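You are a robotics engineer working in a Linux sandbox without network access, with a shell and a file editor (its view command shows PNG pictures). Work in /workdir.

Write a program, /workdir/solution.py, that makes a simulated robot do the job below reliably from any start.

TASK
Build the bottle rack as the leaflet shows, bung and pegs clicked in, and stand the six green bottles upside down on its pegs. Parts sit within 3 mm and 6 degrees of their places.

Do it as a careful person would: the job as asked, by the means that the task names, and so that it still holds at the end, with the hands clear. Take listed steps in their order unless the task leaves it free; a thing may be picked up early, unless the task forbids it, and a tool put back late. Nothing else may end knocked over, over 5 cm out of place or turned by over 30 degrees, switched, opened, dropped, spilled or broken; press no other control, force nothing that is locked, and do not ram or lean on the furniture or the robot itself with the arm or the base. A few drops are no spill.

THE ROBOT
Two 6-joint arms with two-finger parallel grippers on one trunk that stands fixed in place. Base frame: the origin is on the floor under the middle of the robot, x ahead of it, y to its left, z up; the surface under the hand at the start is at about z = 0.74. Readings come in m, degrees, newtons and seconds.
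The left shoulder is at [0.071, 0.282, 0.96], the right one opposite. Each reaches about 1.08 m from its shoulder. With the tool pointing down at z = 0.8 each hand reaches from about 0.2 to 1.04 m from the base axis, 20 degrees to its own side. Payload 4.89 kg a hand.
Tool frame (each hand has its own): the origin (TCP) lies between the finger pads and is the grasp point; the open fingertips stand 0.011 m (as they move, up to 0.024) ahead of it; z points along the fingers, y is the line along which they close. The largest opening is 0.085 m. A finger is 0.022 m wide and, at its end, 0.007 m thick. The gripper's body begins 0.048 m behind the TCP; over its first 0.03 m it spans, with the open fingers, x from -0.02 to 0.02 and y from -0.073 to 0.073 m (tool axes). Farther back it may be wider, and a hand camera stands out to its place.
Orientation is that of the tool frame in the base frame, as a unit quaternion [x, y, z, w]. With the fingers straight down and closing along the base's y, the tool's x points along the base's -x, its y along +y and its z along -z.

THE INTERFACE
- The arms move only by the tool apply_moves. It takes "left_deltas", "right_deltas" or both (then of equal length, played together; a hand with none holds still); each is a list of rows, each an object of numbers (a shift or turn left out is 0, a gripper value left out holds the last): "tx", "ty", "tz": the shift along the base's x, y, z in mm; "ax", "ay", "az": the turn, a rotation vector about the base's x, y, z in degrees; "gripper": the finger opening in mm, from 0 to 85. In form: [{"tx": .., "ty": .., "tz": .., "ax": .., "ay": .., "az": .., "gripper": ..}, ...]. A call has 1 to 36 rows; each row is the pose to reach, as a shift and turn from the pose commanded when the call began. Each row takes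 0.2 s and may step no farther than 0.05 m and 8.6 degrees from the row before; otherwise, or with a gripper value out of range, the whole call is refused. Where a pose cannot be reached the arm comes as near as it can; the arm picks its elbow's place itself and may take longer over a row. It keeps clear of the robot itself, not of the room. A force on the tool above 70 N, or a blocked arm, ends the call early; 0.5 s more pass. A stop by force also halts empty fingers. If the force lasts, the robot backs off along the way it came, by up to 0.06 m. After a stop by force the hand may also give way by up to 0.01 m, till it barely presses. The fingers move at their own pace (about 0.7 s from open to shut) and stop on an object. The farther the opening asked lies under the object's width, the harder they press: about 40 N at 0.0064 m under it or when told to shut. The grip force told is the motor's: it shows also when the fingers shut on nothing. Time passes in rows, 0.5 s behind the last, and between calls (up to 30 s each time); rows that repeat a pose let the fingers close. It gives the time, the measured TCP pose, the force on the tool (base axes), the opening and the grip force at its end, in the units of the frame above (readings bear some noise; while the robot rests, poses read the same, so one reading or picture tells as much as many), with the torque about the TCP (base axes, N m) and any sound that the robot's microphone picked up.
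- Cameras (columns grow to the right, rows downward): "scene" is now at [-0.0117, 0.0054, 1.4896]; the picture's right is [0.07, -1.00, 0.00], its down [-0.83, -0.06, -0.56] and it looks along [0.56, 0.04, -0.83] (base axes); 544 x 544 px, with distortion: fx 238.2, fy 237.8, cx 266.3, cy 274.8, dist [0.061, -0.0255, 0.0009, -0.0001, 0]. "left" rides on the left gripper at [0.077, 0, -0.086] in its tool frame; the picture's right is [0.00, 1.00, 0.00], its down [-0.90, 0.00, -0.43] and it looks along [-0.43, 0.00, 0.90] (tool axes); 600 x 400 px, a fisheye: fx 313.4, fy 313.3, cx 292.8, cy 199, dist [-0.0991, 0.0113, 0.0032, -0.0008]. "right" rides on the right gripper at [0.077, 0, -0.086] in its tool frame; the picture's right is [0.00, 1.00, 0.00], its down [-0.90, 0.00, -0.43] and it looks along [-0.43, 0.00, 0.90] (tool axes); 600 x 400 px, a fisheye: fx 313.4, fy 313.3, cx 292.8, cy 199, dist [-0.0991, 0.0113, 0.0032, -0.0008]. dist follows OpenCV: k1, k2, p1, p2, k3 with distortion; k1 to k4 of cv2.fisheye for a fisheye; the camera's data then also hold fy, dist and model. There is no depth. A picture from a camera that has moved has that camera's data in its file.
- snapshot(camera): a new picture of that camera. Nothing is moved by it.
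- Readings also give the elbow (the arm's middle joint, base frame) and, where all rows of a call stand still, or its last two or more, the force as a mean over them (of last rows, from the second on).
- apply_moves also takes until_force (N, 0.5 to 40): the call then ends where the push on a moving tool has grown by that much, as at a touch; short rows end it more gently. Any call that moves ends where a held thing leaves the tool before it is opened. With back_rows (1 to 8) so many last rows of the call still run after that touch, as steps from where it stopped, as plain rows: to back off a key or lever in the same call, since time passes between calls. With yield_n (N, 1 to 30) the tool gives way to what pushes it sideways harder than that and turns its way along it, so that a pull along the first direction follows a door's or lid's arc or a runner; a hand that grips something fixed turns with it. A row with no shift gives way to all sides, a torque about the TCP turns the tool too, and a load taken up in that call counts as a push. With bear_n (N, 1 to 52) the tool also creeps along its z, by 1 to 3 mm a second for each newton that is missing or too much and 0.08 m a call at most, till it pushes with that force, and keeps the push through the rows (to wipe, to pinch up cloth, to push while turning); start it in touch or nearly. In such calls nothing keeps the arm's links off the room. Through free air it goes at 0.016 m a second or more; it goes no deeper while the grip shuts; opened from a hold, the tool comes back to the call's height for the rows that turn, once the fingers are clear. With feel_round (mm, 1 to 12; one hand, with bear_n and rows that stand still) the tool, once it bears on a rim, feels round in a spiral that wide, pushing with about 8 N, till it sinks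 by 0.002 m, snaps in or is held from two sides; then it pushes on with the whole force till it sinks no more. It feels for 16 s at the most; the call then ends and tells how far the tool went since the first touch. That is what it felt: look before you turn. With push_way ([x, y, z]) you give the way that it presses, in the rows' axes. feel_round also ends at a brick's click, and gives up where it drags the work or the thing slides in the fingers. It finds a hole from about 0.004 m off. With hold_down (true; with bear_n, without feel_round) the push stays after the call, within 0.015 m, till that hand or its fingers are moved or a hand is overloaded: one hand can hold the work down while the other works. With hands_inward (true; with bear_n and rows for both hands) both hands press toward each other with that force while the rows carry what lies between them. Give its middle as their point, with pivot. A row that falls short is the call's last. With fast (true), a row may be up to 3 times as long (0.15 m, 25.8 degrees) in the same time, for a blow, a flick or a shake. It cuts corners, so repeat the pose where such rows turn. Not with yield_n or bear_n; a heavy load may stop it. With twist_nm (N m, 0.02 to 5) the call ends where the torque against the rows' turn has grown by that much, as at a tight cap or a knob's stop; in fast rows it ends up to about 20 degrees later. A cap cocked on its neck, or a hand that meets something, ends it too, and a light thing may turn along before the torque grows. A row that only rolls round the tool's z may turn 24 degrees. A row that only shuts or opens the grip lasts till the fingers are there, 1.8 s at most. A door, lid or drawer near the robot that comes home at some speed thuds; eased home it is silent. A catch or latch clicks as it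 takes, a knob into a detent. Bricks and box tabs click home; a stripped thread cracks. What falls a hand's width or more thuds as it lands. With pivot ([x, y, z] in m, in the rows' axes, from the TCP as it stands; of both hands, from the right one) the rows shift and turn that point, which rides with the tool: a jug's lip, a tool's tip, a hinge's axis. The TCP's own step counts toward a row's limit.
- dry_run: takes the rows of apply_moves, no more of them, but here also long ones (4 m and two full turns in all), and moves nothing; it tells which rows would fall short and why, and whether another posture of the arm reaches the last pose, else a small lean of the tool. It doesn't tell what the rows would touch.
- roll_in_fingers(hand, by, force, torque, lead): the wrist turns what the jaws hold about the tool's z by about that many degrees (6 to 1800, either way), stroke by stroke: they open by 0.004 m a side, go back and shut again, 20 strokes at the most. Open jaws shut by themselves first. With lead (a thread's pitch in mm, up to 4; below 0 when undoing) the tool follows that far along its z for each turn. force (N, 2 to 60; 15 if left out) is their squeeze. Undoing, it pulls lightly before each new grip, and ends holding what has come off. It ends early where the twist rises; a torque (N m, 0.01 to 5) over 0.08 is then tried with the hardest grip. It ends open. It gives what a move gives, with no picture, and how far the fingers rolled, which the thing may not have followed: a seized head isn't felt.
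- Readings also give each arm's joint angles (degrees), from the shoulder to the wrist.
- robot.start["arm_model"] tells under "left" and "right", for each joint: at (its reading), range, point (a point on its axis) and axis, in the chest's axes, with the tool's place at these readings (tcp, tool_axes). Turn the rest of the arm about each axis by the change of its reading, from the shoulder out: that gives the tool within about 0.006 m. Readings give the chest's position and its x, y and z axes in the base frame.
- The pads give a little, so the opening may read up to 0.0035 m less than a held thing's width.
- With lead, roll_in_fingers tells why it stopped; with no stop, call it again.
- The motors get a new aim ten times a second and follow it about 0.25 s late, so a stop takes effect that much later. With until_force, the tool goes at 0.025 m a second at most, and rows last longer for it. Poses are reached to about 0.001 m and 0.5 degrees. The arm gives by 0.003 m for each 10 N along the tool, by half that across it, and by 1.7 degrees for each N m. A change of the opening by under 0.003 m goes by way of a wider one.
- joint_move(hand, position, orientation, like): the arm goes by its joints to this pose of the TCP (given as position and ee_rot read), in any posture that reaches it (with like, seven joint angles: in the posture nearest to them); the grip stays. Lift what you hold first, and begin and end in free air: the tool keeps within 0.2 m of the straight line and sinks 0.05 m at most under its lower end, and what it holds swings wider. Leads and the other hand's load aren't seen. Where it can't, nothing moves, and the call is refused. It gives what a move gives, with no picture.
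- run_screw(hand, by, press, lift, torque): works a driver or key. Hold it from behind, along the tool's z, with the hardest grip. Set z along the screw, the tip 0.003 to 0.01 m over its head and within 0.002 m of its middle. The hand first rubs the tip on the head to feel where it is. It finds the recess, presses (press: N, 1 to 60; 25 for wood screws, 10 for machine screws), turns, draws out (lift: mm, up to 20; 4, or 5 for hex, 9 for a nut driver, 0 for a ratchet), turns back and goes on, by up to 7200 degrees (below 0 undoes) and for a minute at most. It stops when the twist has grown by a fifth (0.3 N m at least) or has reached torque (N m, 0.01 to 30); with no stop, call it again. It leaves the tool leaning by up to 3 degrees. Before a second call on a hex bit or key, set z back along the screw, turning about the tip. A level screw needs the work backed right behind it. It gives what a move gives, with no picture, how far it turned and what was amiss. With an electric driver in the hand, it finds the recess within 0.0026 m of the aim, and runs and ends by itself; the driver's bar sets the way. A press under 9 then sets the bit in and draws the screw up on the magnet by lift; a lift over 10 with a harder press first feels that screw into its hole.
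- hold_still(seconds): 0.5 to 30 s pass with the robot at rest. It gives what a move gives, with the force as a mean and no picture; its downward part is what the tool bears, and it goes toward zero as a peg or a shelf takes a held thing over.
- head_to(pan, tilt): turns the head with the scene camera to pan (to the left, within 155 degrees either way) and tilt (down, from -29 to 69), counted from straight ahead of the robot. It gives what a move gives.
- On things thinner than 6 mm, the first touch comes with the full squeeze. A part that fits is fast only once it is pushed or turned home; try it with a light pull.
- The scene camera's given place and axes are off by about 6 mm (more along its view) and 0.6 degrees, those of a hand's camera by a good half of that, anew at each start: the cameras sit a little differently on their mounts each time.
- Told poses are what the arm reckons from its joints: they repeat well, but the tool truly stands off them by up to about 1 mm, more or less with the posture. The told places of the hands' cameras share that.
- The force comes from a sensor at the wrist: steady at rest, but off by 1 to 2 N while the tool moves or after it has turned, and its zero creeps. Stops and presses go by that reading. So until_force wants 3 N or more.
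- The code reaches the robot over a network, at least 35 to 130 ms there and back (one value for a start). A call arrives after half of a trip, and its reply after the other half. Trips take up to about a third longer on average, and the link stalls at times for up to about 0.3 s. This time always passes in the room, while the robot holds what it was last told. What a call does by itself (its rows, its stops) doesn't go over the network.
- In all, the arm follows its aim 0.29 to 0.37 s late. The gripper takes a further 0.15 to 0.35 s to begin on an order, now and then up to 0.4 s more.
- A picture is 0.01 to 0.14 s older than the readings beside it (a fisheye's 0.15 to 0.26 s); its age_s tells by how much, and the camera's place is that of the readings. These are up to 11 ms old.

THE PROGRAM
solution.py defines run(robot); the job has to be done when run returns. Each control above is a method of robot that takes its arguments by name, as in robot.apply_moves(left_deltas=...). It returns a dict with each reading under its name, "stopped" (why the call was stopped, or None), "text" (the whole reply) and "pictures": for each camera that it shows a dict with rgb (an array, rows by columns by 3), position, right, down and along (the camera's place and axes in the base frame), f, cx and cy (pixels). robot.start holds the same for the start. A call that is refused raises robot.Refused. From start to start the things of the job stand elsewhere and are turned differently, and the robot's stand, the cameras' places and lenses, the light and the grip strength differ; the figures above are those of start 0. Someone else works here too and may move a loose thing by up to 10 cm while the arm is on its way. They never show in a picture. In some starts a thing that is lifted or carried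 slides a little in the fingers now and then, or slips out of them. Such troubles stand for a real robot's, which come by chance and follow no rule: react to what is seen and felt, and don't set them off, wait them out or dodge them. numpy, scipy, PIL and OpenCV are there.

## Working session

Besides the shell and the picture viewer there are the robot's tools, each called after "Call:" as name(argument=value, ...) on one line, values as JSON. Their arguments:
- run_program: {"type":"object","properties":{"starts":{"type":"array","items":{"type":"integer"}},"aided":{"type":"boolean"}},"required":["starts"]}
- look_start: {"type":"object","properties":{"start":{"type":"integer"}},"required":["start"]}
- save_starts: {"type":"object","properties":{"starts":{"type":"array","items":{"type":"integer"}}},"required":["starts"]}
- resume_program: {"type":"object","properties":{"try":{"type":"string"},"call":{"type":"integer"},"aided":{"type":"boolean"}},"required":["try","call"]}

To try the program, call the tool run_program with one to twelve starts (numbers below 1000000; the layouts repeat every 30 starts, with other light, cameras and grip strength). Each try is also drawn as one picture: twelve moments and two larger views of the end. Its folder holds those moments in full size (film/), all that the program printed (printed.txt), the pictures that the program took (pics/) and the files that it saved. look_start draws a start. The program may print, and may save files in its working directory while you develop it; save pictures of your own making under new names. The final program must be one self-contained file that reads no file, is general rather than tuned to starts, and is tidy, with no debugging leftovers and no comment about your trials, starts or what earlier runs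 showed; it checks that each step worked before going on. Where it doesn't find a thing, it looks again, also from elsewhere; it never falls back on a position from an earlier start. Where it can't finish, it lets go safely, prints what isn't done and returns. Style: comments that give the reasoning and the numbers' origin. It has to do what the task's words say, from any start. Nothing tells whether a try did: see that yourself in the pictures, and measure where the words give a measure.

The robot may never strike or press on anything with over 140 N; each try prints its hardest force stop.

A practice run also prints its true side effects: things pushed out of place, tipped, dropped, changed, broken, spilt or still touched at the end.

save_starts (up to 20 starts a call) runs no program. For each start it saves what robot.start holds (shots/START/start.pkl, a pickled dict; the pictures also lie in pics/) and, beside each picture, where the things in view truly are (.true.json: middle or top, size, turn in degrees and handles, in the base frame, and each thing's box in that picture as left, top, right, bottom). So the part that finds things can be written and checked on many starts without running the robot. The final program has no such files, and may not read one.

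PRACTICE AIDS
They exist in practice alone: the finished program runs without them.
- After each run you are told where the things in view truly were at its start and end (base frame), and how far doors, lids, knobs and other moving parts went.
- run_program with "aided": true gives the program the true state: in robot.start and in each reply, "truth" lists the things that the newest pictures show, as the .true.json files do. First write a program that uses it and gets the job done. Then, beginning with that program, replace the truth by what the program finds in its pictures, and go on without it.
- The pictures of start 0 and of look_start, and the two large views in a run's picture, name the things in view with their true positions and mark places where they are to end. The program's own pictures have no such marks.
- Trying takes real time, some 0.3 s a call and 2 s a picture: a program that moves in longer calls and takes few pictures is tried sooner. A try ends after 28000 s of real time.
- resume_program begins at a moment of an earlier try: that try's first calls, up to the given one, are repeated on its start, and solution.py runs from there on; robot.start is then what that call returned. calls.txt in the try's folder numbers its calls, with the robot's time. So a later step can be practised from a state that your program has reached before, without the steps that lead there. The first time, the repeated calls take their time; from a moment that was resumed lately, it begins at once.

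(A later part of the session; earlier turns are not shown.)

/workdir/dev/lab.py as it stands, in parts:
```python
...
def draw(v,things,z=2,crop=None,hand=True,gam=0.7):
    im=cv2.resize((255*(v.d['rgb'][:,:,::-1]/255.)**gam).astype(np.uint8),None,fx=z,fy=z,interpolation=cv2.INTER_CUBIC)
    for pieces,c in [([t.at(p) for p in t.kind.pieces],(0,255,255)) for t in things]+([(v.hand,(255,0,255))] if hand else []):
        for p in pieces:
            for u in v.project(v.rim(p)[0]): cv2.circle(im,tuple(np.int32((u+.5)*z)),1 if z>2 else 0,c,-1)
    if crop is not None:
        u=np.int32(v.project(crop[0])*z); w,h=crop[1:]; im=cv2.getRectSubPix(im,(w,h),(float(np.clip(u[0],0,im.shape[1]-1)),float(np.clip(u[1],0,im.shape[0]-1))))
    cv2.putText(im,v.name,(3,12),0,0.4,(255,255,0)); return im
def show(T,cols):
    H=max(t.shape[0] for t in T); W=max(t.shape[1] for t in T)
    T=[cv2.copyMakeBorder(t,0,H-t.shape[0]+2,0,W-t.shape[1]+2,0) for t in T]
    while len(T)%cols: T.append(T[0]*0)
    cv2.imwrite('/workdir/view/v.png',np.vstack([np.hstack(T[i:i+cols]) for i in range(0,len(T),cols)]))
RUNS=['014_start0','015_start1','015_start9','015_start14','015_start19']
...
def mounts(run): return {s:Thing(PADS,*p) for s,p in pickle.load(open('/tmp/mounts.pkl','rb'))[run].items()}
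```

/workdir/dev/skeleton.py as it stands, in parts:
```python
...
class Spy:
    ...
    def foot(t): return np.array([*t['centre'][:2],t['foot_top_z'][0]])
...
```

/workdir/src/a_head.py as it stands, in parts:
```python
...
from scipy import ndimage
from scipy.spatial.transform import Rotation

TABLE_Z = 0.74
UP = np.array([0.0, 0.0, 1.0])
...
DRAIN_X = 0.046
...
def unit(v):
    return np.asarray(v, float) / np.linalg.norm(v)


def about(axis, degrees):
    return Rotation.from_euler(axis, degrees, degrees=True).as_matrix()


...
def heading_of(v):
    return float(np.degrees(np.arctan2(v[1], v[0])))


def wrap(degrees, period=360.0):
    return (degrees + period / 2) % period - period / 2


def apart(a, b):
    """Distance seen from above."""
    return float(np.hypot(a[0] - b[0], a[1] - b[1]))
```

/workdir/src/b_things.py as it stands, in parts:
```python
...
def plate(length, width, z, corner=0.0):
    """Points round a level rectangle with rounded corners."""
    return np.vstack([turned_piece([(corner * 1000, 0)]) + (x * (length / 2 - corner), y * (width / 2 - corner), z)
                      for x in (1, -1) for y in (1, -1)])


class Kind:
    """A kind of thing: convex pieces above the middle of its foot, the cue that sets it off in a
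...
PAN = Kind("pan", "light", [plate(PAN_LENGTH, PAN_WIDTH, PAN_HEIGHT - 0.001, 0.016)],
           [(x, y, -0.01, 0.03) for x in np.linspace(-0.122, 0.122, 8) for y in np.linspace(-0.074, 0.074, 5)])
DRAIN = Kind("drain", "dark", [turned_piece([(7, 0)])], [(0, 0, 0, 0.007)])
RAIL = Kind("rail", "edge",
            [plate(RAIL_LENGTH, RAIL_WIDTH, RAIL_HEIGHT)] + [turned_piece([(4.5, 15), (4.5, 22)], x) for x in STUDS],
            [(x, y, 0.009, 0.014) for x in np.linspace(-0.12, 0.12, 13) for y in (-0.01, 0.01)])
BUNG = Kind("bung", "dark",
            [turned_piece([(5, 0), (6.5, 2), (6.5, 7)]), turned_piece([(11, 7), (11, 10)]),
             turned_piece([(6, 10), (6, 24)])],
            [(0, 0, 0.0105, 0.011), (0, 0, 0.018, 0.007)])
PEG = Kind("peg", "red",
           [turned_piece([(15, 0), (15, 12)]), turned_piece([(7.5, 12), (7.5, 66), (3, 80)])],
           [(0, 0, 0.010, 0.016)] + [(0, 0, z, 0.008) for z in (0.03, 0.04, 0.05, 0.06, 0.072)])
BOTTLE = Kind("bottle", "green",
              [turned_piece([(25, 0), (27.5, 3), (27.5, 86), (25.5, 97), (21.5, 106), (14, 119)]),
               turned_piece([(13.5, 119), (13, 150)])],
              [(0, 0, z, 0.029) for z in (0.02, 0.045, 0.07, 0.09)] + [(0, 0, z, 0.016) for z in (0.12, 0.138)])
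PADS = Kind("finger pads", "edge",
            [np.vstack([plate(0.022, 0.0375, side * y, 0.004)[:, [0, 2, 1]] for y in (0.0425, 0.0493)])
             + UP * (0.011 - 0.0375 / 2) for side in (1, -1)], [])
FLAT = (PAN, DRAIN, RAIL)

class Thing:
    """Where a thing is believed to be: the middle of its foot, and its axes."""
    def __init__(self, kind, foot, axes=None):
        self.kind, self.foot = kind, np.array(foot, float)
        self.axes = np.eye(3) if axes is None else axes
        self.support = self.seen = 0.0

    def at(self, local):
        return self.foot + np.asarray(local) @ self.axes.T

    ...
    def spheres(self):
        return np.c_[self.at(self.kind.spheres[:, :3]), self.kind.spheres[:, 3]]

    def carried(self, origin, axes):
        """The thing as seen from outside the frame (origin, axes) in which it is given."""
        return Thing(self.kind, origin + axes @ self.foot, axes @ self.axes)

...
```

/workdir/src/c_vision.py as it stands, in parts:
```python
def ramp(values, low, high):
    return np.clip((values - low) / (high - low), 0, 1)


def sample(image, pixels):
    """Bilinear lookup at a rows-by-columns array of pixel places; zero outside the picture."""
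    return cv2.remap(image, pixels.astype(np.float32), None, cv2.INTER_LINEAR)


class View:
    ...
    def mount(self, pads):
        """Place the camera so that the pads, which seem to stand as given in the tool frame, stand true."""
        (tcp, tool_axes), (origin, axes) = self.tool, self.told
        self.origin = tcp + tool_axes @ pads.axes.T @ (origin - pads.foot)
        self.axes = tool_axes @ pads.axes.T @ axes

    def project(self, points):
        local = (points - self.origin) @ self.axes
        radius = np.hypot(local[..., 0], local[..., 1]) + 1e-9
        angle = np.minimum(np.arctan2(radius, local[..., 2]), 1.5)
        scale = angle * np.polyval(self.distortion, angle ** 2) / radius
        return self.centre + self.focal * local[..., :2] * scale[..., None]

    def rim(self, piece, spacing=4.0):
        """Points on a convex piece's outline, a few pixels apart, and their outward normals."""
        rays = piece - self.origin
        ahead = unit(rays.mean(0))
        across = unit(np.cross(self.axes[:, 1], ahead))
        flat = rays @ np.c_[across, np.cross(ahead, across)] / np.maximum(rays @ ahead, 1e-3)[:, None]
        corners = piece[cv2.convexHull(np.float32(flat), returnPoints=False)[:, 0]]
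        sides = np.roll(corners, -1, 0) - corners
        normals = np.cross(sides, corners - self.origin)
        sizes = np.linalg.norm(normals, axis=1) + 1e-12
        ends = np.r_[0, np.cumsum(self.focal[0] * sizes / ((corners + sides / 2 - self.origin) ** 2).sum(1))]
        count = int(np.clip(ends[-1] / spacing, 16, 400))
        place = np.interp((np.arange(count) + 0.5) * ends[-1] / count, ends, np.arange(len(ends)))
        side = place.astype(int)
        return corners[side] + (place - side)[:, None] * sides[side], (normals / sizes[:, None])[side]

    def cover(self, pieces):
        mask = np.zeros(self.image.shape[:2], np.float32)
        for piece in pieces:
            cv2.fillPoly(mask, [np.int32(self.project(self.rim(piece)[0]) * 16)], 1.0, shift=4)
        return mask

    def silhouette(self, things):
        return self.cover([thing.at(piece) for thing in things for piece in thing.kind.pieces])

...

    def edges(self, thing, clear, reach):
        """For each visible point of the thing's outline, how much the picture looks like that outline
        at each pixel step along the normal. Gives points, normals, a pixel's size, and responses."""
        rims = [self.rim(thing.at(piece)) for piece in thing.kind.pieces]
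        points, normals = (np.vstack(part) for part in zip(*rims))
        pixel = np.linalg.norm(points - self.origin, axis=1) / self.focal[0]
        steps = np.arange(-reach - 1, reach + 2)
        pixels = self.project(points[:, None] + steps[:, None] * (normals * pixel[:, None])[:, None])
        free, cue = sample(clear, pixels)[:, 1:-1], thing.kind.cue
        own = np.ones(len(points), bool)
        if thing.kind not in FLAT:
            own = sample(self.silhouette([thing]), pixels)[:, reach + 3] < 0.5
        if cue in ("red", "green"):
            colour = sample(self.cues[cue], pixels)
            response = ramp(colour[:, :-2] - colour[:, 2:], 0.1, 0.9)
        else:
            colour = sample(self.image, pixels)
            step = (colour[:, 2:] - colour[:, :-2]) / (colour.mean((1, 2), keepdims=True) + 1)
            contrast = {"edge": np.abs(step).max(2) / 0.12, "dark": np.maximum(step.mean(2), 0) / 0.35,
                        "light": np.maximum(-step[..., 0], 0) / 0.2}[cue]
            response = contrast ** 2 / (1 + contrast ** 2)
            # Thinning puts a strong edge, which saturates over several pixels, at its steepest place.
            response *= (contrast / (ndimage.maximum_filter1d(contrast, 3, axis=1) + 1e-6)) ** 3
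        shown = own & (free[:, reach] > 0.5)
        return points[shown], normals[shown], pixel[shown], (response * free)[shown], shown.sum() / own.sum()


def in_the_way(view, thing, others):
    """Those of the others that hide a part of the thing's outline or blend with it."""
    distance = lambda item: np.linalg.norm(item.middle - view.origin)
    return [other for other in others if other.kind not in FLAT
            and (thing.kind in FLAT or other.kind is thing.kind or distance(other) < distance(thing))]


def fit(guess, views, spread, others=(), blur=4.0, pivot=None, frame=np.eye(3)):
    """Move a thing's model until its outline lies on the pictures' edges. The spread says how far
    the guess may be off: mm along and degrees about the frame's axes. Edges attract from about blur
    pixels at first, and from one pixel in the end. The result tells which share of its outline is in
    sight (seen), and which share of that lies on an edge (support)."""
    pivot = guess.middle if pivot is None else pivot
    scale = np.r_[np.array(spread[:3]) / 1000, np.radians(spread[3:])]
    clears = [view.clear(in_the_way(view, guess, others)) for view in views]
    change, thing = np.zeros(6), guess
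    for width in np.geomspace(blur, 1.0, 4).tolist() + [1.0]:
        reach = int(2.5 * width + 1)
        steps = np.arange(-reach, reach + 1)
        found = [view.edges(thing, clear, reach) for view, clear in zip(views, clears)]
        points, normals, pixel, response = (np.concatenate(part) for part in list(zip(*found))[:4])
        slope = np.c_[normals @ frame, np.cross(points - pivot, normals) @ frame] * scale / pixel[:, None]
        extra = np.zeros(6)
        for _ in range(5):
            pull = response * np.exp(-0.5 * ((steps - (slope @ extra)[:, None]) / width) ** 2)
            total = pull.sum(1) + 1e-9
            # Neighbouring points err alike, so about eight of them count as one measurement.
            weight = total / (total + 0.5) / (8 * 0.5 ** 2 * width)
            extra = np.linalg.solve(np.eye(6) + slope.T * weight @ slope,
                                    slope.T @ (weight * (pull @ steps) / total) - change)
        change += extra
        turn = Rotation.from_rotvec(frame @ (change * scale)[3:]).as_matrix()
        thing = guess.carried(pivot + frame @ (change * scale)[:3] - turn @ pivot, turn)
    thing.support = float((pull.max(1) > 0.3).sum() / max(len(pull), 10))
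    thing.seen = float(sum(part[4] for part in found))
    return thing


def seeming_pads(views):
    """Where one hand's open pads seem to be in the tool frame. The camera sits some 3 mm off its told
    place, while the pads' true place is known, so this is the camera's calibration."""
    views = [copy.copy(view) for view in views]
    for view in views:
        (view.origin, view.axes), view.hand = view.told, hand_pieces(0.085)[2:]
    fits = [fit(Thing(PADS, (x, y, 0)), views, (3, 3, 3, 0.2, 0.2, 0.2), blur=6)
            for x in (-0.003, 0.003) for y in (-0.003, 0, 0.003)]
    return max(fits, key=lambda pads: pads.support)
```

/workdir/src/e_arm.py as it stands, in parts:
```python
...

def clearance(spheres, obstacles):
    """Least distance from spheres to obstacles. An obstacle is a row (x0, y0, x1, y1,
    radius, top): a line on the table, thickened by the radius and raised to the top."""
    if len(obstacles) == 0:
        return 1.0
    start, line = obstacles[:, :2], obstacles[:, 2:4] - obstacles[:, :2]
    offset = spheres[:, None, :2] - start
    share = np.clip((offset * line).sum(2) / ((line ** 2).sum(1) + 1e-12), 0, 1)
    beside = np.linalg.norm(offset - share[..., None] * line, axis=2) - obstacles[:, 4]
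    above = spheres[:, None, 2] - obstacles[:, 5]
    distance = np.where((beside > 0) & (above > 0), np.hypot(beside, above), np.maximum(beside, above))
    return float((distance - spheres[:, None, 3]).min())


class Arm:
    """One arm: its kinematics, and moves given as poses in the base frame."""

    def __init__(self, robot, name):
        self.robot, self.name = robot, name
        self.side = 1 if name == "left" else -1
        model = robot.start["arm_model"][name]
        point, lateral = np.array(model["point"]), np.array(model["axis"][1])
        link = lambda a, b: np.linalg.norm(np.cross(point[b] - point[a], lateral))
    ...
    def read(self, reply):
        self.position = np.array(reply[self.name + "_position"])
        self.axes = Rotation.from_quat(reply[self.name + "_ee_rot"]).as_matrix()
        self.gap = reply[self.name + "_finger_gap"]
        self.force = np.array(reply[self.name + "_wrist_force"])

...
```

View /workdir/view/v.png

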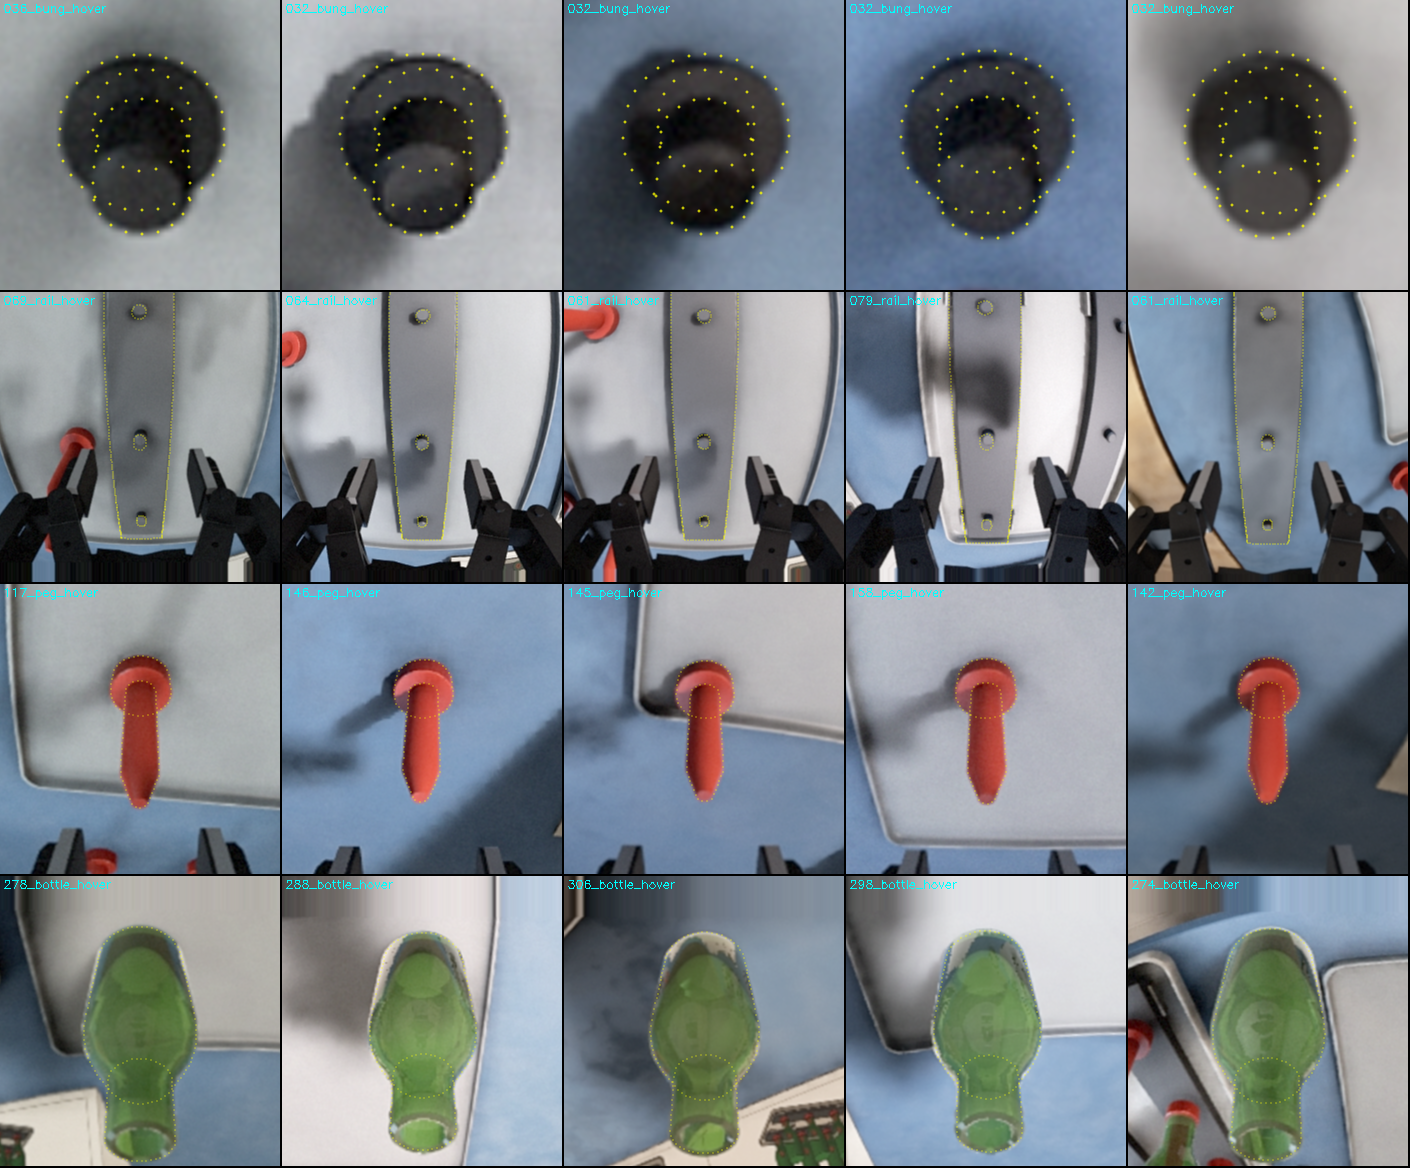

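```bash
cd /workdir && python3 - <<'E'
s=open('src/b_things.py').read()
s=s.replace('RAIL = Kind("rail", "edge",','RAIL = Kind("rail", "plain",')
s=s.replace('''FLAT = (PAN, DRAIN, RAIL)''','''LEAFLET = Kind("leaflet", "light", [(plate(0.297, 0.42, 0) + (0.1485, 0, 0)) @ about("y", 65)],
               [(0.03 + 0.466 * z, y, z, 0.035) for y in np.linspace(-0.19, 0.19, 9) for z in np.linspace(0.01, 0.25, 7)])
FLAT = (PAN, DRAIN, RAIL, LEAFLET)''')
s=s.replace("self.support = self.seen = 0.0","self.match = self.seen = 0.0")
open('src/b_things.py','w').write(s)
s=open('src/c_vision.py').read()
s=s.replace('''            contrast = {"edge": np.abs(step).max(2) / 0.12, "dark": np.maximum(step.mean(2), 0) / 0.35,
                        "light": np.maximum(-step[..., 0], 0) / 0.2}[cue]
''','')
i=s.index('    def edges'); j=s.index('def in_the_way')
s=s[:i]+'''    def edges(self, thing, clear, reach):
        """For each visible point of the thing's outline, how much the picture looks like that outline
        at each pixel step along the normal. Gives points, normals, a pixel's size, the responses, and
        the share of the outline that is in sight."""
        rims = [self.rim(thing.at(piece)) for piece in thing.kind.pieces]
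        points, normals = (np.vstack(part) for part in zip(*rims))
        pixel = np.linalg.norm(points - self.origin, axis=1) / self.focal[0]
        steps = np.arange(-reach - 8, reach + 9)
        pixels = self.project(points[:, None] + steps[:, None] * (normals * pixel[:, None])[:, None])
        cue, colour = thing.kind.cue, sample(self.image, pixels)
        rise = np.gradient(colour, axis=1) / (colour.mean((1, 2), keepdims=True) + 1)
        # The divisors are the change per pixel that counts as half an edge.
        if cue == "dark":
            contrast = np.maximum(rise.mean(2), 0) / 0.15
        elif cue == "light":
            contrast = np.maximum(-rise[..., 0], 0) / 0.07
        else:
            contrast = np.abs(rise).max(2) / 0.05
        response = contrast ** 2 / (1 + contrast ** 2)
        # Thinning puts a strong edge, which saturates over several pixels, at its steepest place.
        response *= (contrast / (ndimage.maximum_filter1d(contrast, 3, axis=1) + 1e-6)) ** 3
        if cue == "plain":
            # A rail's top is featureless, so an edge that lies beyond another belongs to its shadow.
            response[:, 3:] *= 1 - np.maximum.accumulate(response, axis=1)[:, :-3]
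        elif cue in ("red", "green"):
            fading = ramp(-np.gradient(sample(self.cues[cue], pixels), axis=1), 0.05, 0.4)
            # Glass mirrors its surroundings where the view grazes it, so there any edge must do.
            response = fading if cue == "red" else np.maximum(fading, 0.6 * response)
        free = sample(clear, pixels)
        outer = np.ones(len(points), bool)
        if thing.kind not in FLAT:
            outer = sample(self.silhouette([thing]), pixels)[:, steps == 2].ravel() < 0.5
        shown = outer & (free[:, steps == 0].ravel() > 0.5)
        return points[shown], normals[shown], pixel[shown], (response * free)[shown, 8:-8], shown.sum() / outer.sum()


'''+s[j:]
i=s.index('def fit('); j=s.index('def seeming_pads')
s=s[:i]+'''def fit(guess, views, spread, others=(), blur=4.0, pivot=None, frame=np.eye(3)):
    """Move a thing's model until its outline lies on the pictures' edges. The spread says how far
    the guess may be off: mm along and degrees about the frame's axes. Edges attract from about blur
    pixels at first, and from one pixel in the end. The result tells how many whole outlines were in
    sight (seen), and how well edges and colour agree with them (match, 0 to 1)."""
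    pivot = guess.middle if pivot is None else pivot
    scale = np.r_[np.array(spread[:3]) / 1000, np.radians(spread[3:])]
    views = [view for view in views if view.faces(guess)]
    clears = [view.clear(in_the_way(view, guess, others)) for view in views]
    change, thing = np.zeros(7), Thing(guess.kind, guess.foot, guess.axes)
    if not views:
        return thing
    for width in np.geomspace(blur, 1.0, 4).tolist() + [1.0]:
        reach = int(2.5 * width + 2)
        steps = np.arange(-reach, reach + 1)
        found = [view.edges(thing, clear, reach) for view, clear in zip(views, clears)]
        points, normals, pixel, response = (np.concatenate(part) for part in list(zip(*found))[:4])
        # The seventh unknown lets the outline swell by a pixel or so, as glare and blur make it do.
        slope = np.c_[np.c_[normals @ frame, np.cross(points - pivot, normals) @ frame] * scale / pixel[:, None],
                      np.full(len(points), 0.5)]
        offset = slope[:, :6] @ change[:6]
        for _ in range(5):
            pull = response * np.exp(-0.5 * ((steps - (slope @ change - offset)[:, None]) / width) ** 2)
            total = pull.sum(1) + 1e-9
            # Each point is good to half a pixel, but eight neighbours err alike and count as one.
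            weight = total / (total + 0.5) / (8 * 0.5 ** 2 * width)
            change = np.linalg.solve(np.eye(7) + slope.T * weight @ slope,
                                     slope.T @ (weight * (pull @ steps / total + offset)))
        turn = Rotation.from_rotvec(frame @ (change[3:6] * scale[3:])).as_matrix()
        thing = guess.carried(pivot + frame @ (change[:3] * scale[:3]) - turn @ pivot, turn)
    thing.seen = float(sum(part[4] for part in found))
    thing.match = float(ramp(pull.max(1), 0.1, 0.4).sum() / max(len(pull), 10))
    if guess.kind.cue in views[0].cues:
        insides = [view.silhouette([thing]) * clear for view, clear in zip(views, clears)]
        coloured = sum((inside * view.cues[guess.kind.cue]).sum() for view, inside in zip(views, insides))
        thing.match *= float(coloured / (sum(inside.sum() for inside in insides) + 1))
    return thing


def best_fit(guesses, *arguments, **options):
    return max((fit(guess, *arguments, **options) for guess in guesses), key=lambda thing: thing.match)


'''+s[j:]
s=s.replace('''    fits = [fit(Thing(PADS, (x, y, 0)), views, (3, 3, 3, 0.2, 0.2, 0.2), blur=6)
            for x in (-0.003, 0.003) for y in (-0.003, 0, 0.003)]
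    return max(fits, key=lambda pads: pads.support)
''','''    guesses = [Thing(PADS, (0, y, z)) for y in (-0.004, 0, 0.004) for z in (-0.006, 0, 0.006)]
    return best_fit(guesses, views, (4, 4, 4, 0.2, 0.2, 0.2), blur=6)
''')
s=s.replace('''    def rim(self''','''    def faces(self, thing):
        return unit(thing.middle - self.origin) @ self.axes[:, 2] > 0.4

    def rim(self''')
s=s.replace("return self.cover([thing.at(piece) for thing in things for piece","return self.cover([thing.at(piece) for thing in things if self.faces(thing) for piece")
s+='''

def grid(area, step, height):
    """Points over the area (x0, y0, x1, y1) at a height above the table."""
    x, y = np.meshgrid(np.arange(area[0], area[2], step), np.arange(area[1], area[3], step), indexing="ij")
    return np.float32(np.dstack([x, y, np.full_like(x, TABLE_Z + height)]))


def overlap(a, b):
    return clearance(a.spheres(), b.spheres()) < -0.6 * min(a.kind.radius, b.kind.radius)


def flat_guesses(kind, views, area, others, yaws, count):
    """The likeliest places of a flat thing. The pictures' edges are laid on a map of the table, as
    unit complex numbers at twice their angle so that contrast does not matter, and the thing's outline
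    is slid over that map at each yaw."""
    step, height = 0.0025, kind.points[:, 2].min() + 0.002
    points = grid(area, step, height)
    edges, watchers = 0, 0
    for view in views:
        pixels = view.project(points)
        clear = sample(view.clear([other for other in others if other.kind not in FLAT]), pixels)
        clear = cv2.erode(clear, np.ones((7, 7), np.uint8))
        logs = cv2.GaussianBlur(sample(np.log(view.image), pixels), (0, 0), 0.8)
        doubled = ((np.gradient(logs, axis=0) + 1j * np.gradient(logs, axis=1)) ** 2).mean(2)
        edges, watchers = edges + clear * doubled / (np.abs(doubled) + 0.04 ** 2), watchers + clear
    edges = edges / np.maximum(watchers, 1.5)
    half = int(np.linalg.norm(kind.points[:, :2], axis=1).max() / step) + 3
    score, best_yaw = np.zeros(edges.shape), np.zeros(edges.shape)
    for yaw in yaws:
        drawing = np.zeros((2 * half + 1, 2 * half + 1), np.uint8)
        for number, piece in enumerate(kind.pieces):
            hull = cv2.convexHull(np.int32(((piece @ about("z", yaw).T)[:, 1::-1] / step + half) * 16))
            cv2.fillConvexPoly(drawing, hull, 0 if number else 255, cv2.LINE_AA, shift=4)
        drawing = cv2.GaussianBlur(np.float32(drawing), (0, 0), 0.7)
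        outline = (np.gradient(drawing, axis=0) + 1j * np.gradient(drawing, axis=1)) ** 2
        outline /= np.abs(outline).sum()
        agreement = sum(cv2.filter2D(np.float32(part(edges)), -1, np.float32(part(outline)),
                                     borderType=cv2.BORDER_CONSTANT) for part in (np.real, np.imag))
        best_yaw[agreement > score] = yaw
        score = np.maximum(score, agreement)
    peaks = np.argwhere((score == ndimage.maximum_filter(score, 5)) & (score > 0.1))
    peaks = sorted(map(tuple, peaks), key=lambda cell: -score[cell])[:count]
    return [Thing(kind, np.r_[points[cell][:2], TABLE_Z], about("z", best_yaw[cell])) for cell in peaks]


def find_round(kind, views, area, others, count):
    """Up to count bungs, pegs or bottles besides the others, standing or fallen. Points in space that
    show the thing's colour in all pictures suggest where to try its model."""
    step = kind.radius / 3
    levels = np.array([grid(area, step, z) for z in np.linspace(0.004 + step, kind.height + 0.004, 7)])
    pixels = [view.project(levels.reshape(-1, *levels.shape[2:])) for view in views]
    found, untried, votes = [], np.ones(levels.shape[1:3]), None
    for _ in range(count + 10):
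        known = list(others) + found
        if votes is None:
            clears = [view.clear([other for other in known if other.kind not in (PAN, RAIL, LEAFLET)]) for view in views]
            votes = sum(sample(view.cues[kind.cue] * clear, at) for view, clear, at in zip(views, clears, pixels))
            votes /= np.maximum(sum(sample(clear, at) for clear, at in zip(clears, pixels)), 2) + 0.2
            votes = votes.reshape(levels.shape[:3])
        column = ndimage.gaussian_filter(votes.mean(0), 1) * untried
        cell = np.unravel_index(column.argmax(), column.shape)
        if column[cell] < 0.08:
            break
        untried[np.linalg.norm(levels[0] - levels[0][cell], axis=2) < 1.5 * kind.radius] = 0
        thing = fit(Thing(kind, np.r_[levels[0][cell][:2], TABLE_Z + 0.002]), views, (8, 8, 5, 0, 0, 0), known)
        labels = ndimage.label(votes > 0.75 * votes[:, cell[0], cell[1]].max())[0]
        cloud = levels[labels == labels[:, cell[0], cell[1]].max()]
        cloud = cloud[np.linalg.norm(cloud[:, :2] - levels[0][cell][:2], axis=1) < kind.height]
        if thing.match < GOOD_MATCH[kind.cue] + 0.2 and len(cloud) > 3:
            fallen = best_fit(fallen_guesses(kind, cloud), views, (10, 10, 10, 15, 15, 15), known, blur=6)
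            thing = fallen if fallen.match > thing.match + 0.05 else thing
        print("   cand", kind.name, thing.foot * 1000, round(column[cell], 2), round(thing.match, 2), round(thing.seen, 1), round(thing.tilt))
        if thing.match > GOOD_MATCH[kind.cue] and thing.seen > 1 and not any(
                overlap(thing, other) for other in known if other.kind not in FLAT):
            found.append(thing)
            votes = None
        if len(found) == count:
            break
    return found


def fallen_guesses(kind, cloud):
    """Ways in which a thing may lie within a cloud of points: along its longest extent, either way round."""
    middle = cloud.mean(0)
    longest = np.linalg.svd(cloud - middle, full_matrices=False)[2][0]
    # The bung is as wide as it is long, so its cloud does not tell the way.
    ways = [longest, -longest] if kind is not BUNG else [
        about("ZY", [yaw, tilt])[:, 2] for yaw in range(0, 360, 45) for tilt in (57, 110)]
    return [Thing(kind, middle - way * 0.42 * kind.height,
                  about("ZY", [heading_of(way), np.degrees(np.arccos(np.clip(way[2], -1, 1)))])) for way in ways]


GOOD_MATCH = {"red": 0.55, "green": 0.45, "dark": 0.5, "plain": 0.6, "light": 0.6}
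'''
open('src/c_vision.py','w').write(s)
s=open('src/e_arm.py').read()
i=s.index('def clearance'); j=s.index('class Arm')
s=s[:i]+s[j:]
open('src/e_arm.py','w').write(s)
open('src/a_head.py','a').write('''

def clearance(spheres, others):
    """Least distance between two sets of spheres, given as rows (x, y, z, radius)."""
    return float((cdist(spheres[:, :3], others[:, :3]) - spheres[:, 3:] - others[:, 3]).min())
''')
s=open('src/a_head.py').read()
s=s.replace('from scipy.spatial.transform','from scipy.spatial.distance import cdist\nfrom scipy.spatial.transform')
open('src/a_head.py','w').write(s)
E
cat >> dev/lab.py <<'E'
def err(f,T):
    t=min((t for t in T if t.kind is f.kind),key=lambda t:apart(t.middle,f.middle))
    return np.r_[(f.middle-t.middle)*1000,wrap(f.yaw-t.yaw,180) if f.kind in FLAT else f.tilt-t.t['tilt'],f.match*100,f.seen]
AREA=(0.25,-0.72,1.15,0.72)
E
cat > /tmp/t.py <<'E'
exec(open('dev/lab.py').read())
np.set_printoptions(precision=1)
M={}; T=[]
for run in RUNS:
  V=views(run,'*survey'); M[run]={}
  for side in('left','right'): M[run][side]=seeming_pads([v for v in V if v.side==side])
  for v in V: v.mount(M[run][v.side])
  print(run,[m.foot*1000 for m in M[run].values()]); tr=V[0].truth; known=[]; t0=time.time()
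  import io,contextlib
  for K in(BOTTLE,PEG):
    o=io.StringIO()
    with contextlib.redirect_stdout(o): F=find_round(K,V,AREA,known,6)
    known+=F; E=np.array([err(f,tr) for f in F]); print(K.name,len(F),'of',o.getvalue().count('cand'),E.mean(0),'max',np.abs(E).max(0)[:4],'min',E.min(0)[4:],round(time.time()-t0,1))
  for K,yaws,sp in((PAN,range(0,180,2),(5,5,0,0,0,2)),(RAIL,range(0,180,2),(4,4,3,0,0,2)),(LEAFLET,range(-30,31,2),(10,20,0,0,3,3))):
    F=sorted((fit(g,V,sp,known,blur=2.5 if K is RAIL else 4) for g in flat_guesses(K,V,AREA,known,yaws,10)),key=lambda f:-f.match); G=[]
    for f in F:
        if not any(apart(f.foot,g.foot)<0.003 for g in G): G.append(f)
    print(K.name,*[err(f,tr) if K is not LEAFLET else np.r_[f.foot[:2]*1000,f.yaw,f.tilt,f.match*100] for f in G[:2+(K is RAIL)]],round(time.time()-t0,1))
  T+=[draw(V[i],G[:1],1,hand=False) for i in(0,3)] if len(T)<4 else []
pickle.dump({r:{s:(p.foot,p.axes) for s,p in m.items()} for r,m in M.items()},open('/tmp/mounts.pkl','wb'))
show(T,2)
E
python3 /tmp/t.py
```

```text
014_start0 [array([-2.8, -1.1, -2.6]), array([-1.3, -1.7,  1.1])]
bottle 6 of 6 [-0.4 -0.5 -0.6  0.  77.2  4.2] max [0.9 1.2 1.3 0. ] min [73.2  2.7] 1.2
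peg 6 of 6 [-0.3 -0.1  0.1  0.  70.3  5. ] max [0.9 0.5 0.9 0. ] min [66.6  3.7] 4.6
pan [-0.8 -0.2  0.  -0.3 98.9  5.6] [  2.2 -69.3   0.   -0.7  61.5   5.6] 8.7
rail [-0.8  0.1 -1.9 -0.  47.9  5.8] [-11.1   0.2  -2.1  -0.1  44.6   6. ] [10.5  0.1 -1.9 -0.  43.4  5.6] 14.0
leaflet [970.8 100.3   7.2   2.3  96.5] [524.4 102.3   0.2   2.2  44.2] 16.8
015_start1 [array([-2.1, -0.3,  8.6]), array([-0.4, -4.3, -0.1])]
bottle 6 of 6 [-2.3 -0.7  0.9  0.  69.4  4. ] max [2.8 0.9 2.4 0. ] min [64.4  2.8] 1.2
peg 6 of 6 [-1.7  1.4 -0.2  0.  73.2  4.3] max [3.4 1.9 1.5 0. ] min [67.3  3. ] 3.5
pan [-1.6  1.6  0.   0.  94.   6.1] [  18.2 -301.6    0.   -10.    62.9    4.9] 6.9
rail [-0.8  1.8 -0.   0.1 47.7  6.1] [-1.5  1.7 -0.2 -0.2 45.5  5.3] [ 8.8  1.6 -0.1 -0.2 44.5  5.4] 12.0
leaflet [847.2 -72.3  -3.5   2.8  86.4] [ 299.1 -101.2   -0.1    1.1   21.7] 13.9
015_start9 [array([-0.9, -0.1,  4.3]), array([-1.3, -1.1,  1.5])]
bottle 6 of 6 [ 0.2  0.7 -1.4  0.  65.7  3.9] max [0.5 1.5 3.5 0. ] min [61.   2.4] 1.8
peg 6 of 6 [ 0.9  0.4 -0.8  0.  72.9  4.1] max [1.7 0.9 1.3 0. ] min [64.6  3. ] 4.4
pan [ 0.3  1.3  0.   0.2 98.7  5. ] [ 5.4 -3.7  0.   0.1 88.5  5.1] 7.7
rail [-0.6  0.7 -3.   0.  50.9  5.8] [ 4.   0.7 -3.3  0.  49.8  5.8] [-0.2  0.2 -2.2  0.2 46.1  5.5] 13.0
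leaflet [765.1  62.7   0.4   3.9  85.8] [763.4 135.1   0.2   1.6  41. ] 15.4
015_start14 [array([-2.2,  1.9,  6. ]), array([ 2.5,  0.7, -5. ])]
bottle 6 of 6 [-1.6 -2.5 -0.8  0.  74.1  3.5] max [2.8 3.2 2.2 0. ] min [71.   2.9] 0.9
peg 6 of 6 [-3.2 -0.8  2.   0.  67.1  4.8] max [4.8 1.3 4.1 0. ] min [63.7  3. ] 3.9
pan [-2.2 -1.4  0.   0.3 96.1  6.3] [   5.8 -355.5    0.   -77.    62.3    5. ] 7.9
rail [-189.9  -15.6   -8.7   90.    48.9    3.6] [-1.8 -1.4  0.5  0.1 47.3  6.3] [-189.8   -2.4   -9.2   89.9   46.8    3.7] 13.5
leaflet [867.5  47.7   1.    3.   88.1] [ 425.5 -318.2    0.     1.9   42.7] 15.7
015_start19 [array([-0.4, -3.9, -3.2]), array([ 3.6, -0.5, -3.7])]
bottle 6 of 6 [ 0.2 -0.7 -1.1  0.  71.9  4. ] max [0.6 1.1 2.  0. ] min [69.5  3.7] 1.2
peg 6 of 6 [-0.3 -0.9 -1.1  0.  69.5  5.3] max [0.8 1.6 1.7 0. ] min [64.7  3.5] 4.5
pan [-1.3 -1.2  0.   0.3 97.6  5.9] [50.1  0.1  0.   0.4 55.5  5.9] 7.7
rail [ 0.2 -0.7 -2.9  0.3 50.3  6.3] [10.7 -0.3 -2.8  0.2 48.8  6.2] [-162.7  496.9   -6.2   88.    47.5    2.7] 13.2
leaflet [909.4 164.9  -8.7   3.6  97.5] [907.1 170.9  -8.8   3.5  61.4] 16.0
```

View /workdir/view/v.png

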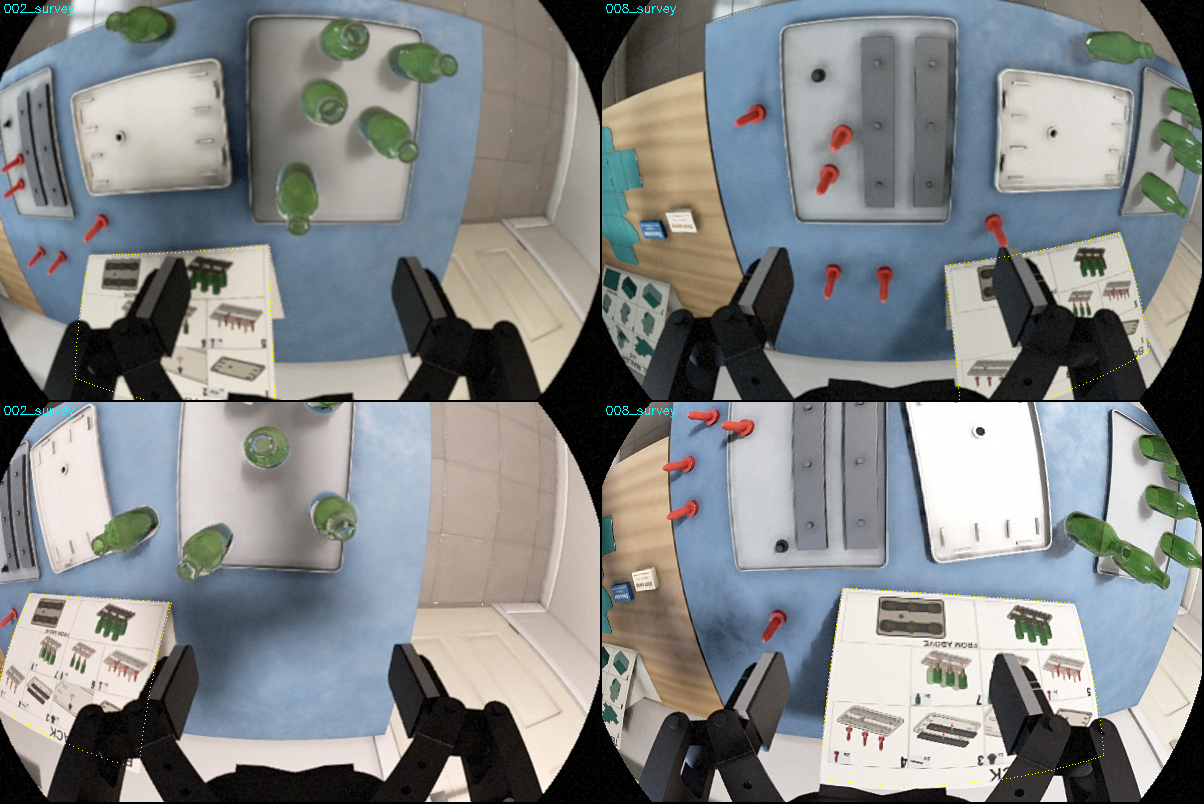

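```bash
cd /workdir && python3 - <<'E'
s=open('src/b_things.py').read()
i=s.index('LEAFLET = '); j=s.index('FLAT = ')
s=s[:i]+'''LEAFLET = Kind("leaflet", "light", [(plate(0.297, 0.42, 0) + (0.1485, 0, 0)) @ about("y", 68)],
               [(0.11 + side * (0.08 - 0.4 * z), y, z, 0.035) for side in (1, -1)
                for y in np.linspace(-0.185, 0.185, 10) for z in np.linspace(0.01, 0.25, 7)])
'''+s[j:]
open('src/b_things.py','w').write(s)
s=open('src/c_vision.py').read()
s=s.replace('''            response[:, 3:] *= 1 - np.maximum.accumulate(response, axis=1)[:, :-3]
''','''            crests = response * (contrast >= ndimage.maximum_filter1d(contrast, 3, axis=1))
            response[~stud, 2:] *= 1 - np.maximum.accumulate(crests, axis=1)[~stud, :-2]
''')
s=s.replace('''        pixel = np.linalg.norm(points - self.origin''','''        stud = (np.arange(len(points)) >= len(rims[0][0])) & (thing.kind is RAIL)
        pixel = np.linalg.norm(points - self.origin''')
s=s.replace("return points[shown], normals[shown], pixel[shown], (response * free)[shown, 8:-8], shown.sum() / outer.sum()",
"return [part[shown] for part in (points, normals, pixel, (response * free)[:, 8:-8], stud, outer / outer.sum())]")
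s=s.replace("points, normals, pixel, response = (np.concatenate(part) for part in list(zip(*found))[:4])","points, normals, pixel, response, stud, share = (np.concatenate(part) for part in zip(*found))")
s=s.replace('''    thing.seen = float(sum(part[4] for part in found))
    thing.match = float(ramp(pull.max(1), 0.1, 0.4).sum() / max(len(pull), 10))
''','''    on_edge = ramp(pull.max(1), 0.1, 0.4)
    thing.seen, thing.match = float(share.sum()), float(on_edge[~stud].sum() / max((~stud).sum(), 10))
    if stud.any():
        # Any two parallel edges look like a rail; only the studs tell.
        thing.match *= min(1.0, 0.3 + float(on_edge[stud].mean()))
''')
s=s.replace("    step, height = 0.0025, kind.points[:, 2].min() + 0.002","    step, height = 0.0025, kind.points[:, 2].min() + 0.002 * (kind is RAIL)")
s=s.replace("np.r_[points[cell][:2], TABLE_Z], about","points[cell] - UP * kind.points[:, 2].min(), about")
open('src/c_vision.py','w').write(s)
E
cat > /tmp/t.py <<'E'
exec(open('dev/lab.py').read())
np.set_printoptions(precision=1)
for run in RUNS:
  V=views(run,'*survey',mounts(run)); tr=V[0].truth; known=[t for t in tr if t.kind in(PEG,BOTTLE)]; t0=time.time()
  for K,yaws,sp in((RAIL,range(0,180,2),(4,4,2,0,0,2)),):
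    F=sorted((fit(g,V,sp,known,blur=2.5) for g in flat_guesses(K,V,AREA,known,yaws,20)),key=lambda f:-f.match); G=[]
    for f in F:
        if not any(apart(f.foot,g.foot)<0.003 for g in G): G.append(f)
    print(run,K.name,*[err(f,tr)[:5] for f in G[:4]],round(time.time()-t0,1))
  pan=[t for t in tr if t.kind is PAN][0]
  F=find_round(BUNG,V,AREA,known+[Thing(DRAIN,pan.at([DRAIN_X,0,.008]))],1); print([err(f,tr) for f in F],round(time.time()-t0,1))
E
python3 /tmp/t.py
```

```text
014_start0 rail [-1.1  0.3 -2.3  0.  73.1] [-1.3  0.6 -1.8 -0.1 65.9] [-192.1  555.    -7.1  -90.    31. ] [-194.3  -19.     3.2  -90.    29.9] 6.8
   cand bung [993.4 -43.6 767.5] 0.89 0.69 4.8 108
[array([343.9, 274.9,   7.7, 108.4,  69.3,   4.8])] 10.6
015_start1 rail [-2.   1.7 -0.7  0.1 71.2] [-1.9  1.7 -0.9 -0.1 70.3] [ 7.7  1.6  0.2 -0.3 40.9] [ 8.6  1.7  0.1  0.1 34.3] 7.9
   cand bung [ 758.  -375.   743.1] 0.87 0.82 5.9 0
[array([-2. ,  1. , -0.9,  0. , 82.1,  5.9])] 8.8
015_start9 rail [ 0.1  0.7 -3.6  0.  76.2] [ 0.3  0.2 -2.7  0.1 70.6] [92.1  0.9 -3.9  0.1 44. ] [-9.8  0.7 -3.  -0.  36.6] 7.6
   cand bung [699.  -85.1 735.8] 0.77 0.77 6.0 0
[array([ 1. , -0.1, -4.2,  0. , 76.9,  6. ])] 8.7
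015_start14 rail [-3.2 -1.4 -0.2 -0.  71.3] [-3.4 -0.9  0.1  0.2 66. ] [-190.1  -15.2   -6.3   89.9   32.9] [ 7.9 -1.5  0.7  0.1 32.5] 7.6
   cand bung [889.1 147.9 741. ] 0.9 0.38 4.1 0
   cand bung [882.1 -43.2 766. ] 0.89 0.51 4.5 102
[array([331. , 363.2,  11.6, 101.5,  50.8,   4.5])] 14.7
015_start19 rail [-0.1 -0.6 -3.5  0.3 78.7] [-1.  -1.7 -3.6 -0.3 72.6] [ 8.  -0.4 -2.7  0.2 40.1] [-163.2  512.1   -4.1   87.9   33.4] 7.8
   cand bung [901.4  22.3 761.8] 0.82 0.55 5.0 57
[array([228.5, 289.2,  12.3,  57.3,  54.7,   5. ])] 11.3
```

```bash
cd /workdir && cat > /tmp/t2.py <<'E'
exec(open('dev/lab.py').read())
np.set_printoptions(precision=1); np.random.seed(0)
T=[]
def rep(tag,run,E):
    E=np.array(E); print(f'{tag:12}',run[9:].ljust(2),len(E),E.mean(0),'sd',E.std(0)[:3],'min',E.min(0)[-2:])
for tag,K,sp in(('bung',BUNG,[4,4,0,0,0,0]),('rail',RAIL,[3,3,0,0,0,1]),('peg',PEG,[4,4,0,0,0,0]),('bottle',BOTTLE,[4,4,0,0,0,0])):
  for run in RUNS:
    E=[]
    for v in views(run,f'*{tag}_hover',mounts(run)):
        t=min((t for t in v.truth if t.kind is K),key=lambda t:apart(t.foot,v.tool[0]))
        if t.t['tilt']>3: continue
        g=t.foot+np.r_[np.random.randn(2)*.0015,0]
        f=best_fit([Thing(K,g+[x,y,0],t.axes) for x in(-.002,.002) for y in(-.002,.002)],[v],sp,[o for o in v.truth if o is not t])
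        A=about('z',heading_of(-v.tool[1][:,0]))
        E.append(np.r_[A.T@(f.foot-t.foot)*1000,f.match*100,f.seen*100])
    rep(tag,run,E)
for tag,K,sp in(('bung',BUNG,[.7,.3,3,0,1,0]),('peg',PEG,[.7,.3,3,.3,1,0]),('bottle',BOTTLE,[2,.5,4,1,2,0]),('rail',RAIL,[2,.3,3,0,2,.3])):
  for run in RUNS[1:]:
    E=[];S=[]
    for v in views(run,f'*{tag}_over',mounts(run)):
        t=v.held['right']; A=about('z',heading_of(-v.tool[1][:,0]))
        g=Thing(K,v.tool[0]+UP*{BUNG:-.0365,PEG:-.06,BOTTLE:.012,RAIL:-.028}[K],t.axes)
        f=fit(g,[v],sp,[o for o in v.truth if o is not t and o.kind is K],pivot=v.tool[0]+v.tool[1][:,2]*.005,frame=A,blur=6 if K is not RAIL else 3)
        E.append(np.r_[A.T@(f.middle-t.middle)*1000,np.degrees(A.T@f.axes[:,2])[:2],f.match*100,f.seen*100])
        if K is PEG:
            r=min((t for t in v.truth if t.kind is RAIL),key=lambda t:apart(t.foot,v.tool[0])); g=r.foot+np.r_[np.random.randn(2)*.001,0]
            s=fit(Thing(RAIL,g,r.axes),[v],[2,2,0,0,0,.3],[o for o in v.truth if o.kind is not RAIL],blur=2.5)
            S.append(np.r_[A.T@((s.foot-r.foot)-(f.foot-t.foot))*1000,s.match*100,s.seen*100])
    rep('held '+tag,run,E)
    if S: rep('  stud-peg',run,S)
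    T.append(draw(v,[f]+([s] if S else []),{BUNG:2,RAIL:.8,PEG:1.3}.get(K,1.1),(f.middle-UP*.04*(K is PEG),340,350),K is BUNG))
show(T,4)
E
python3 /tmp/t2.py
```

```text
bung         0  1 [  0.5   0.2   0.   96.  100. ] sd [0. 0. 0.] min [ 96. 100.]
bung         1  1 [ -0.6   0.7   0.   91.6 100. ] sd [0. 0. 0.] min [ 91.6 100. ]
bung         9  1 [ -1.2  -0.2   0.   72.5 100. ] sd [0. 0. 0.] min [ 72.5 100. ]
bung         14 1 [ -0.8  -0.1   0.   84.3 100. ] sd [0. 0. 0.] min [ 84.3 100. ]
bung         19 1 [  1.4   0.8   0.   94.5 100. ] sd [0. 0. 0.] min [ 94.5 100. ]
rail         0  2 [ 0.  -0.   0.  72.5 86.7] sd [0.  0.1 0. ] min [70.6 86.3]
rail         1  2 [-1.2  0.9  0.  88.6 86.2] sd [0.  0.1 0. ] min [82.8 85.9]
rail         9  2 [-0.6  0.6  0.  86.8 86.6] sd [0.7 0.2 0. ] min [79.  86.6]
rail         14 3 [-2.3  0.3  0.  89.1 85.3] sd [1.  1.1 0. ] min [78.9 85. ]
rail         19 2 [-0.7 -0.6  0.  79.6 85.5] sd [0.4 0.4 0. ] min [70.1 85.4]
peg          0  3 [ 1.4  0.1  0.  92.2 97.3] sd [0.1 0.2 0. ] min [90.6 91.9]
peg          1  6 [ 0.2  0.5  0.  70.9 97.9] sd [0.4 0.2 0. ] min [66.  87.3]
peg          9  6 [  0.5   0.4   0.   70.7 100. ] sd [0.6 0.3 0. ] min [ 57.3 100. ]
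peg          14 6 [ -0.5  -0.    0.   83.7 100. ] sd [0.4 0.3 0. ] min [ 74. 100.]
peg          19 6 [  0.1   0.4   0.   91.9 100. ] sd [0.4 0.3 0. ] min [ 89.9 100. ]
bottle       0  6 [ 0.4 -0.1  0.  77.1 87.1] sd [0.5 0.5 0. ] min [65.7 68.8]
bottle       1  6 [-1.6 -0.3  0.  67.6 95.4] sd [0.4 0.2 0. ] min [64.1 72.3]
bottle       9  7 [-0.5 -0.1  0.  64.3 92.2] sd [0.6 0.4 0. ] min [61.4 74.2]
bottle       14 6 [-0.7 -0.2  0.  73.  92.1] sd [0.4 0.4 0. ] min [71.6 73.3]
bottle       19 6 [ 0.9 -0.1  0.  73.  95. ] sd [0.8 0.3 0. ] min [68.1 76.2]
held bung    1  1 [-0.5  0.6 -1.2 -0.  -0.  97.6 26.8] sd [0. 0. 0.] min [97.6 26.8]
held bung    9  1 [ 0.4 -0.3 -1.3 -0.2 -0.  95.9 26.2] sd [0. 0. 0.] min [95.9 26.2]
held bung    14 1 [-0.  -0.7 -3.   0.  -0.  97.2 29.5] sd [0. 0. 0.] min [97.2 29.5]
held bung    19 1 [-0.5 -0.1  0.1 -0.3 -0.  94.6 25. ] sd [0. 0. 0.] min [94.6 25. ]
held peg     1  6 [ 0.3  0.5 -0.8 -0.7 -0.3 66.3 58.3] sd [0.3 0.3 0.3] min [64.  57.3]
  stud-peg   1  6 [-2.2  0.3  0.8 89.3 44. ] sd [0.6 0.3 0.3] min [71.2 35.3]
held peg     9  6 [ 0.7  0.1 -0.8 -1.1 -0.  70.8 56.7] sd [0.3 0.3 0.4] min [67.9 50.5]
  stud-peg   9  6 [-1.8 -0.4  0.8 82.8 86.7] sd [0.5 0.6 0.4] min [74.5 67.3]
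held peg     14 6 [ 0.8 -0.2 -1.5 -0.6 -0.3 69.  58.9] sd [0.6 0.3 0.6] min [66.2 58.1]
  stud-peg   14 6 [-3.2 -0.4  1.5 80.7 79.1] sd [0.3 0.6 0.6] min [63.6 49.4]
held peg     19 6 [ 0.7  0.1 -0.7 -1.2 -0.1 77.5 57.9] sd [0.4 0.3 0.7] min [73.4 56.9]
  stud-peg   19 6 [-2.3  0.   0.7 83.4 53.2] sd [0.2 0.4 0.7] min [73.8 34.8]
held bottle  1  6 [ 2.2  0.5 -3.2  0.5  0.3 64.  65.6] sd [0.8 0.3 1.4] min [54.9 36.9]
held bottle  9  6 [ 3.7 -0.4 -3.4  1.6 -0.5 46.8 52.6] sd [1.7 0.4 4.4] min [30.1 36.9]
held bottle  14 6 [ 2.8  0.5 -5.3 -0.1  0.8 65.2 63.9] sd [0.7 0.7 1.5] min [59.2 38.1]
held bottle  19 5 [ 2.3  0.  -4.   1.2  0.1 62.3 61.5] sd [0.3 0.4 0.2] min [53.9 40.7]
held rail    1  2 [ 0.3  0.8 -2.4 -0.2  0.  94.6 60.1] sd [0.1 0.2 0.1] min [94.  60.1]
held rail    9  2 [ 0.4 -1.5 -2.5 -0.6  0.  88.1 57.4] sd [0.3 0.1 0. ] min [87.9 56.5]
held rail    14 2 [-1.4  1.3 -2.1 -0.3  0.  84.2 62.5] sd [1.  0.1 0.7] min [83.5 61.5]
held rail    19 2 [ 0.   0.3 -3.8 -0.7  0.  86.3 62.1] sd [0.1 0.3 0. ] min [85.  60.9]
```

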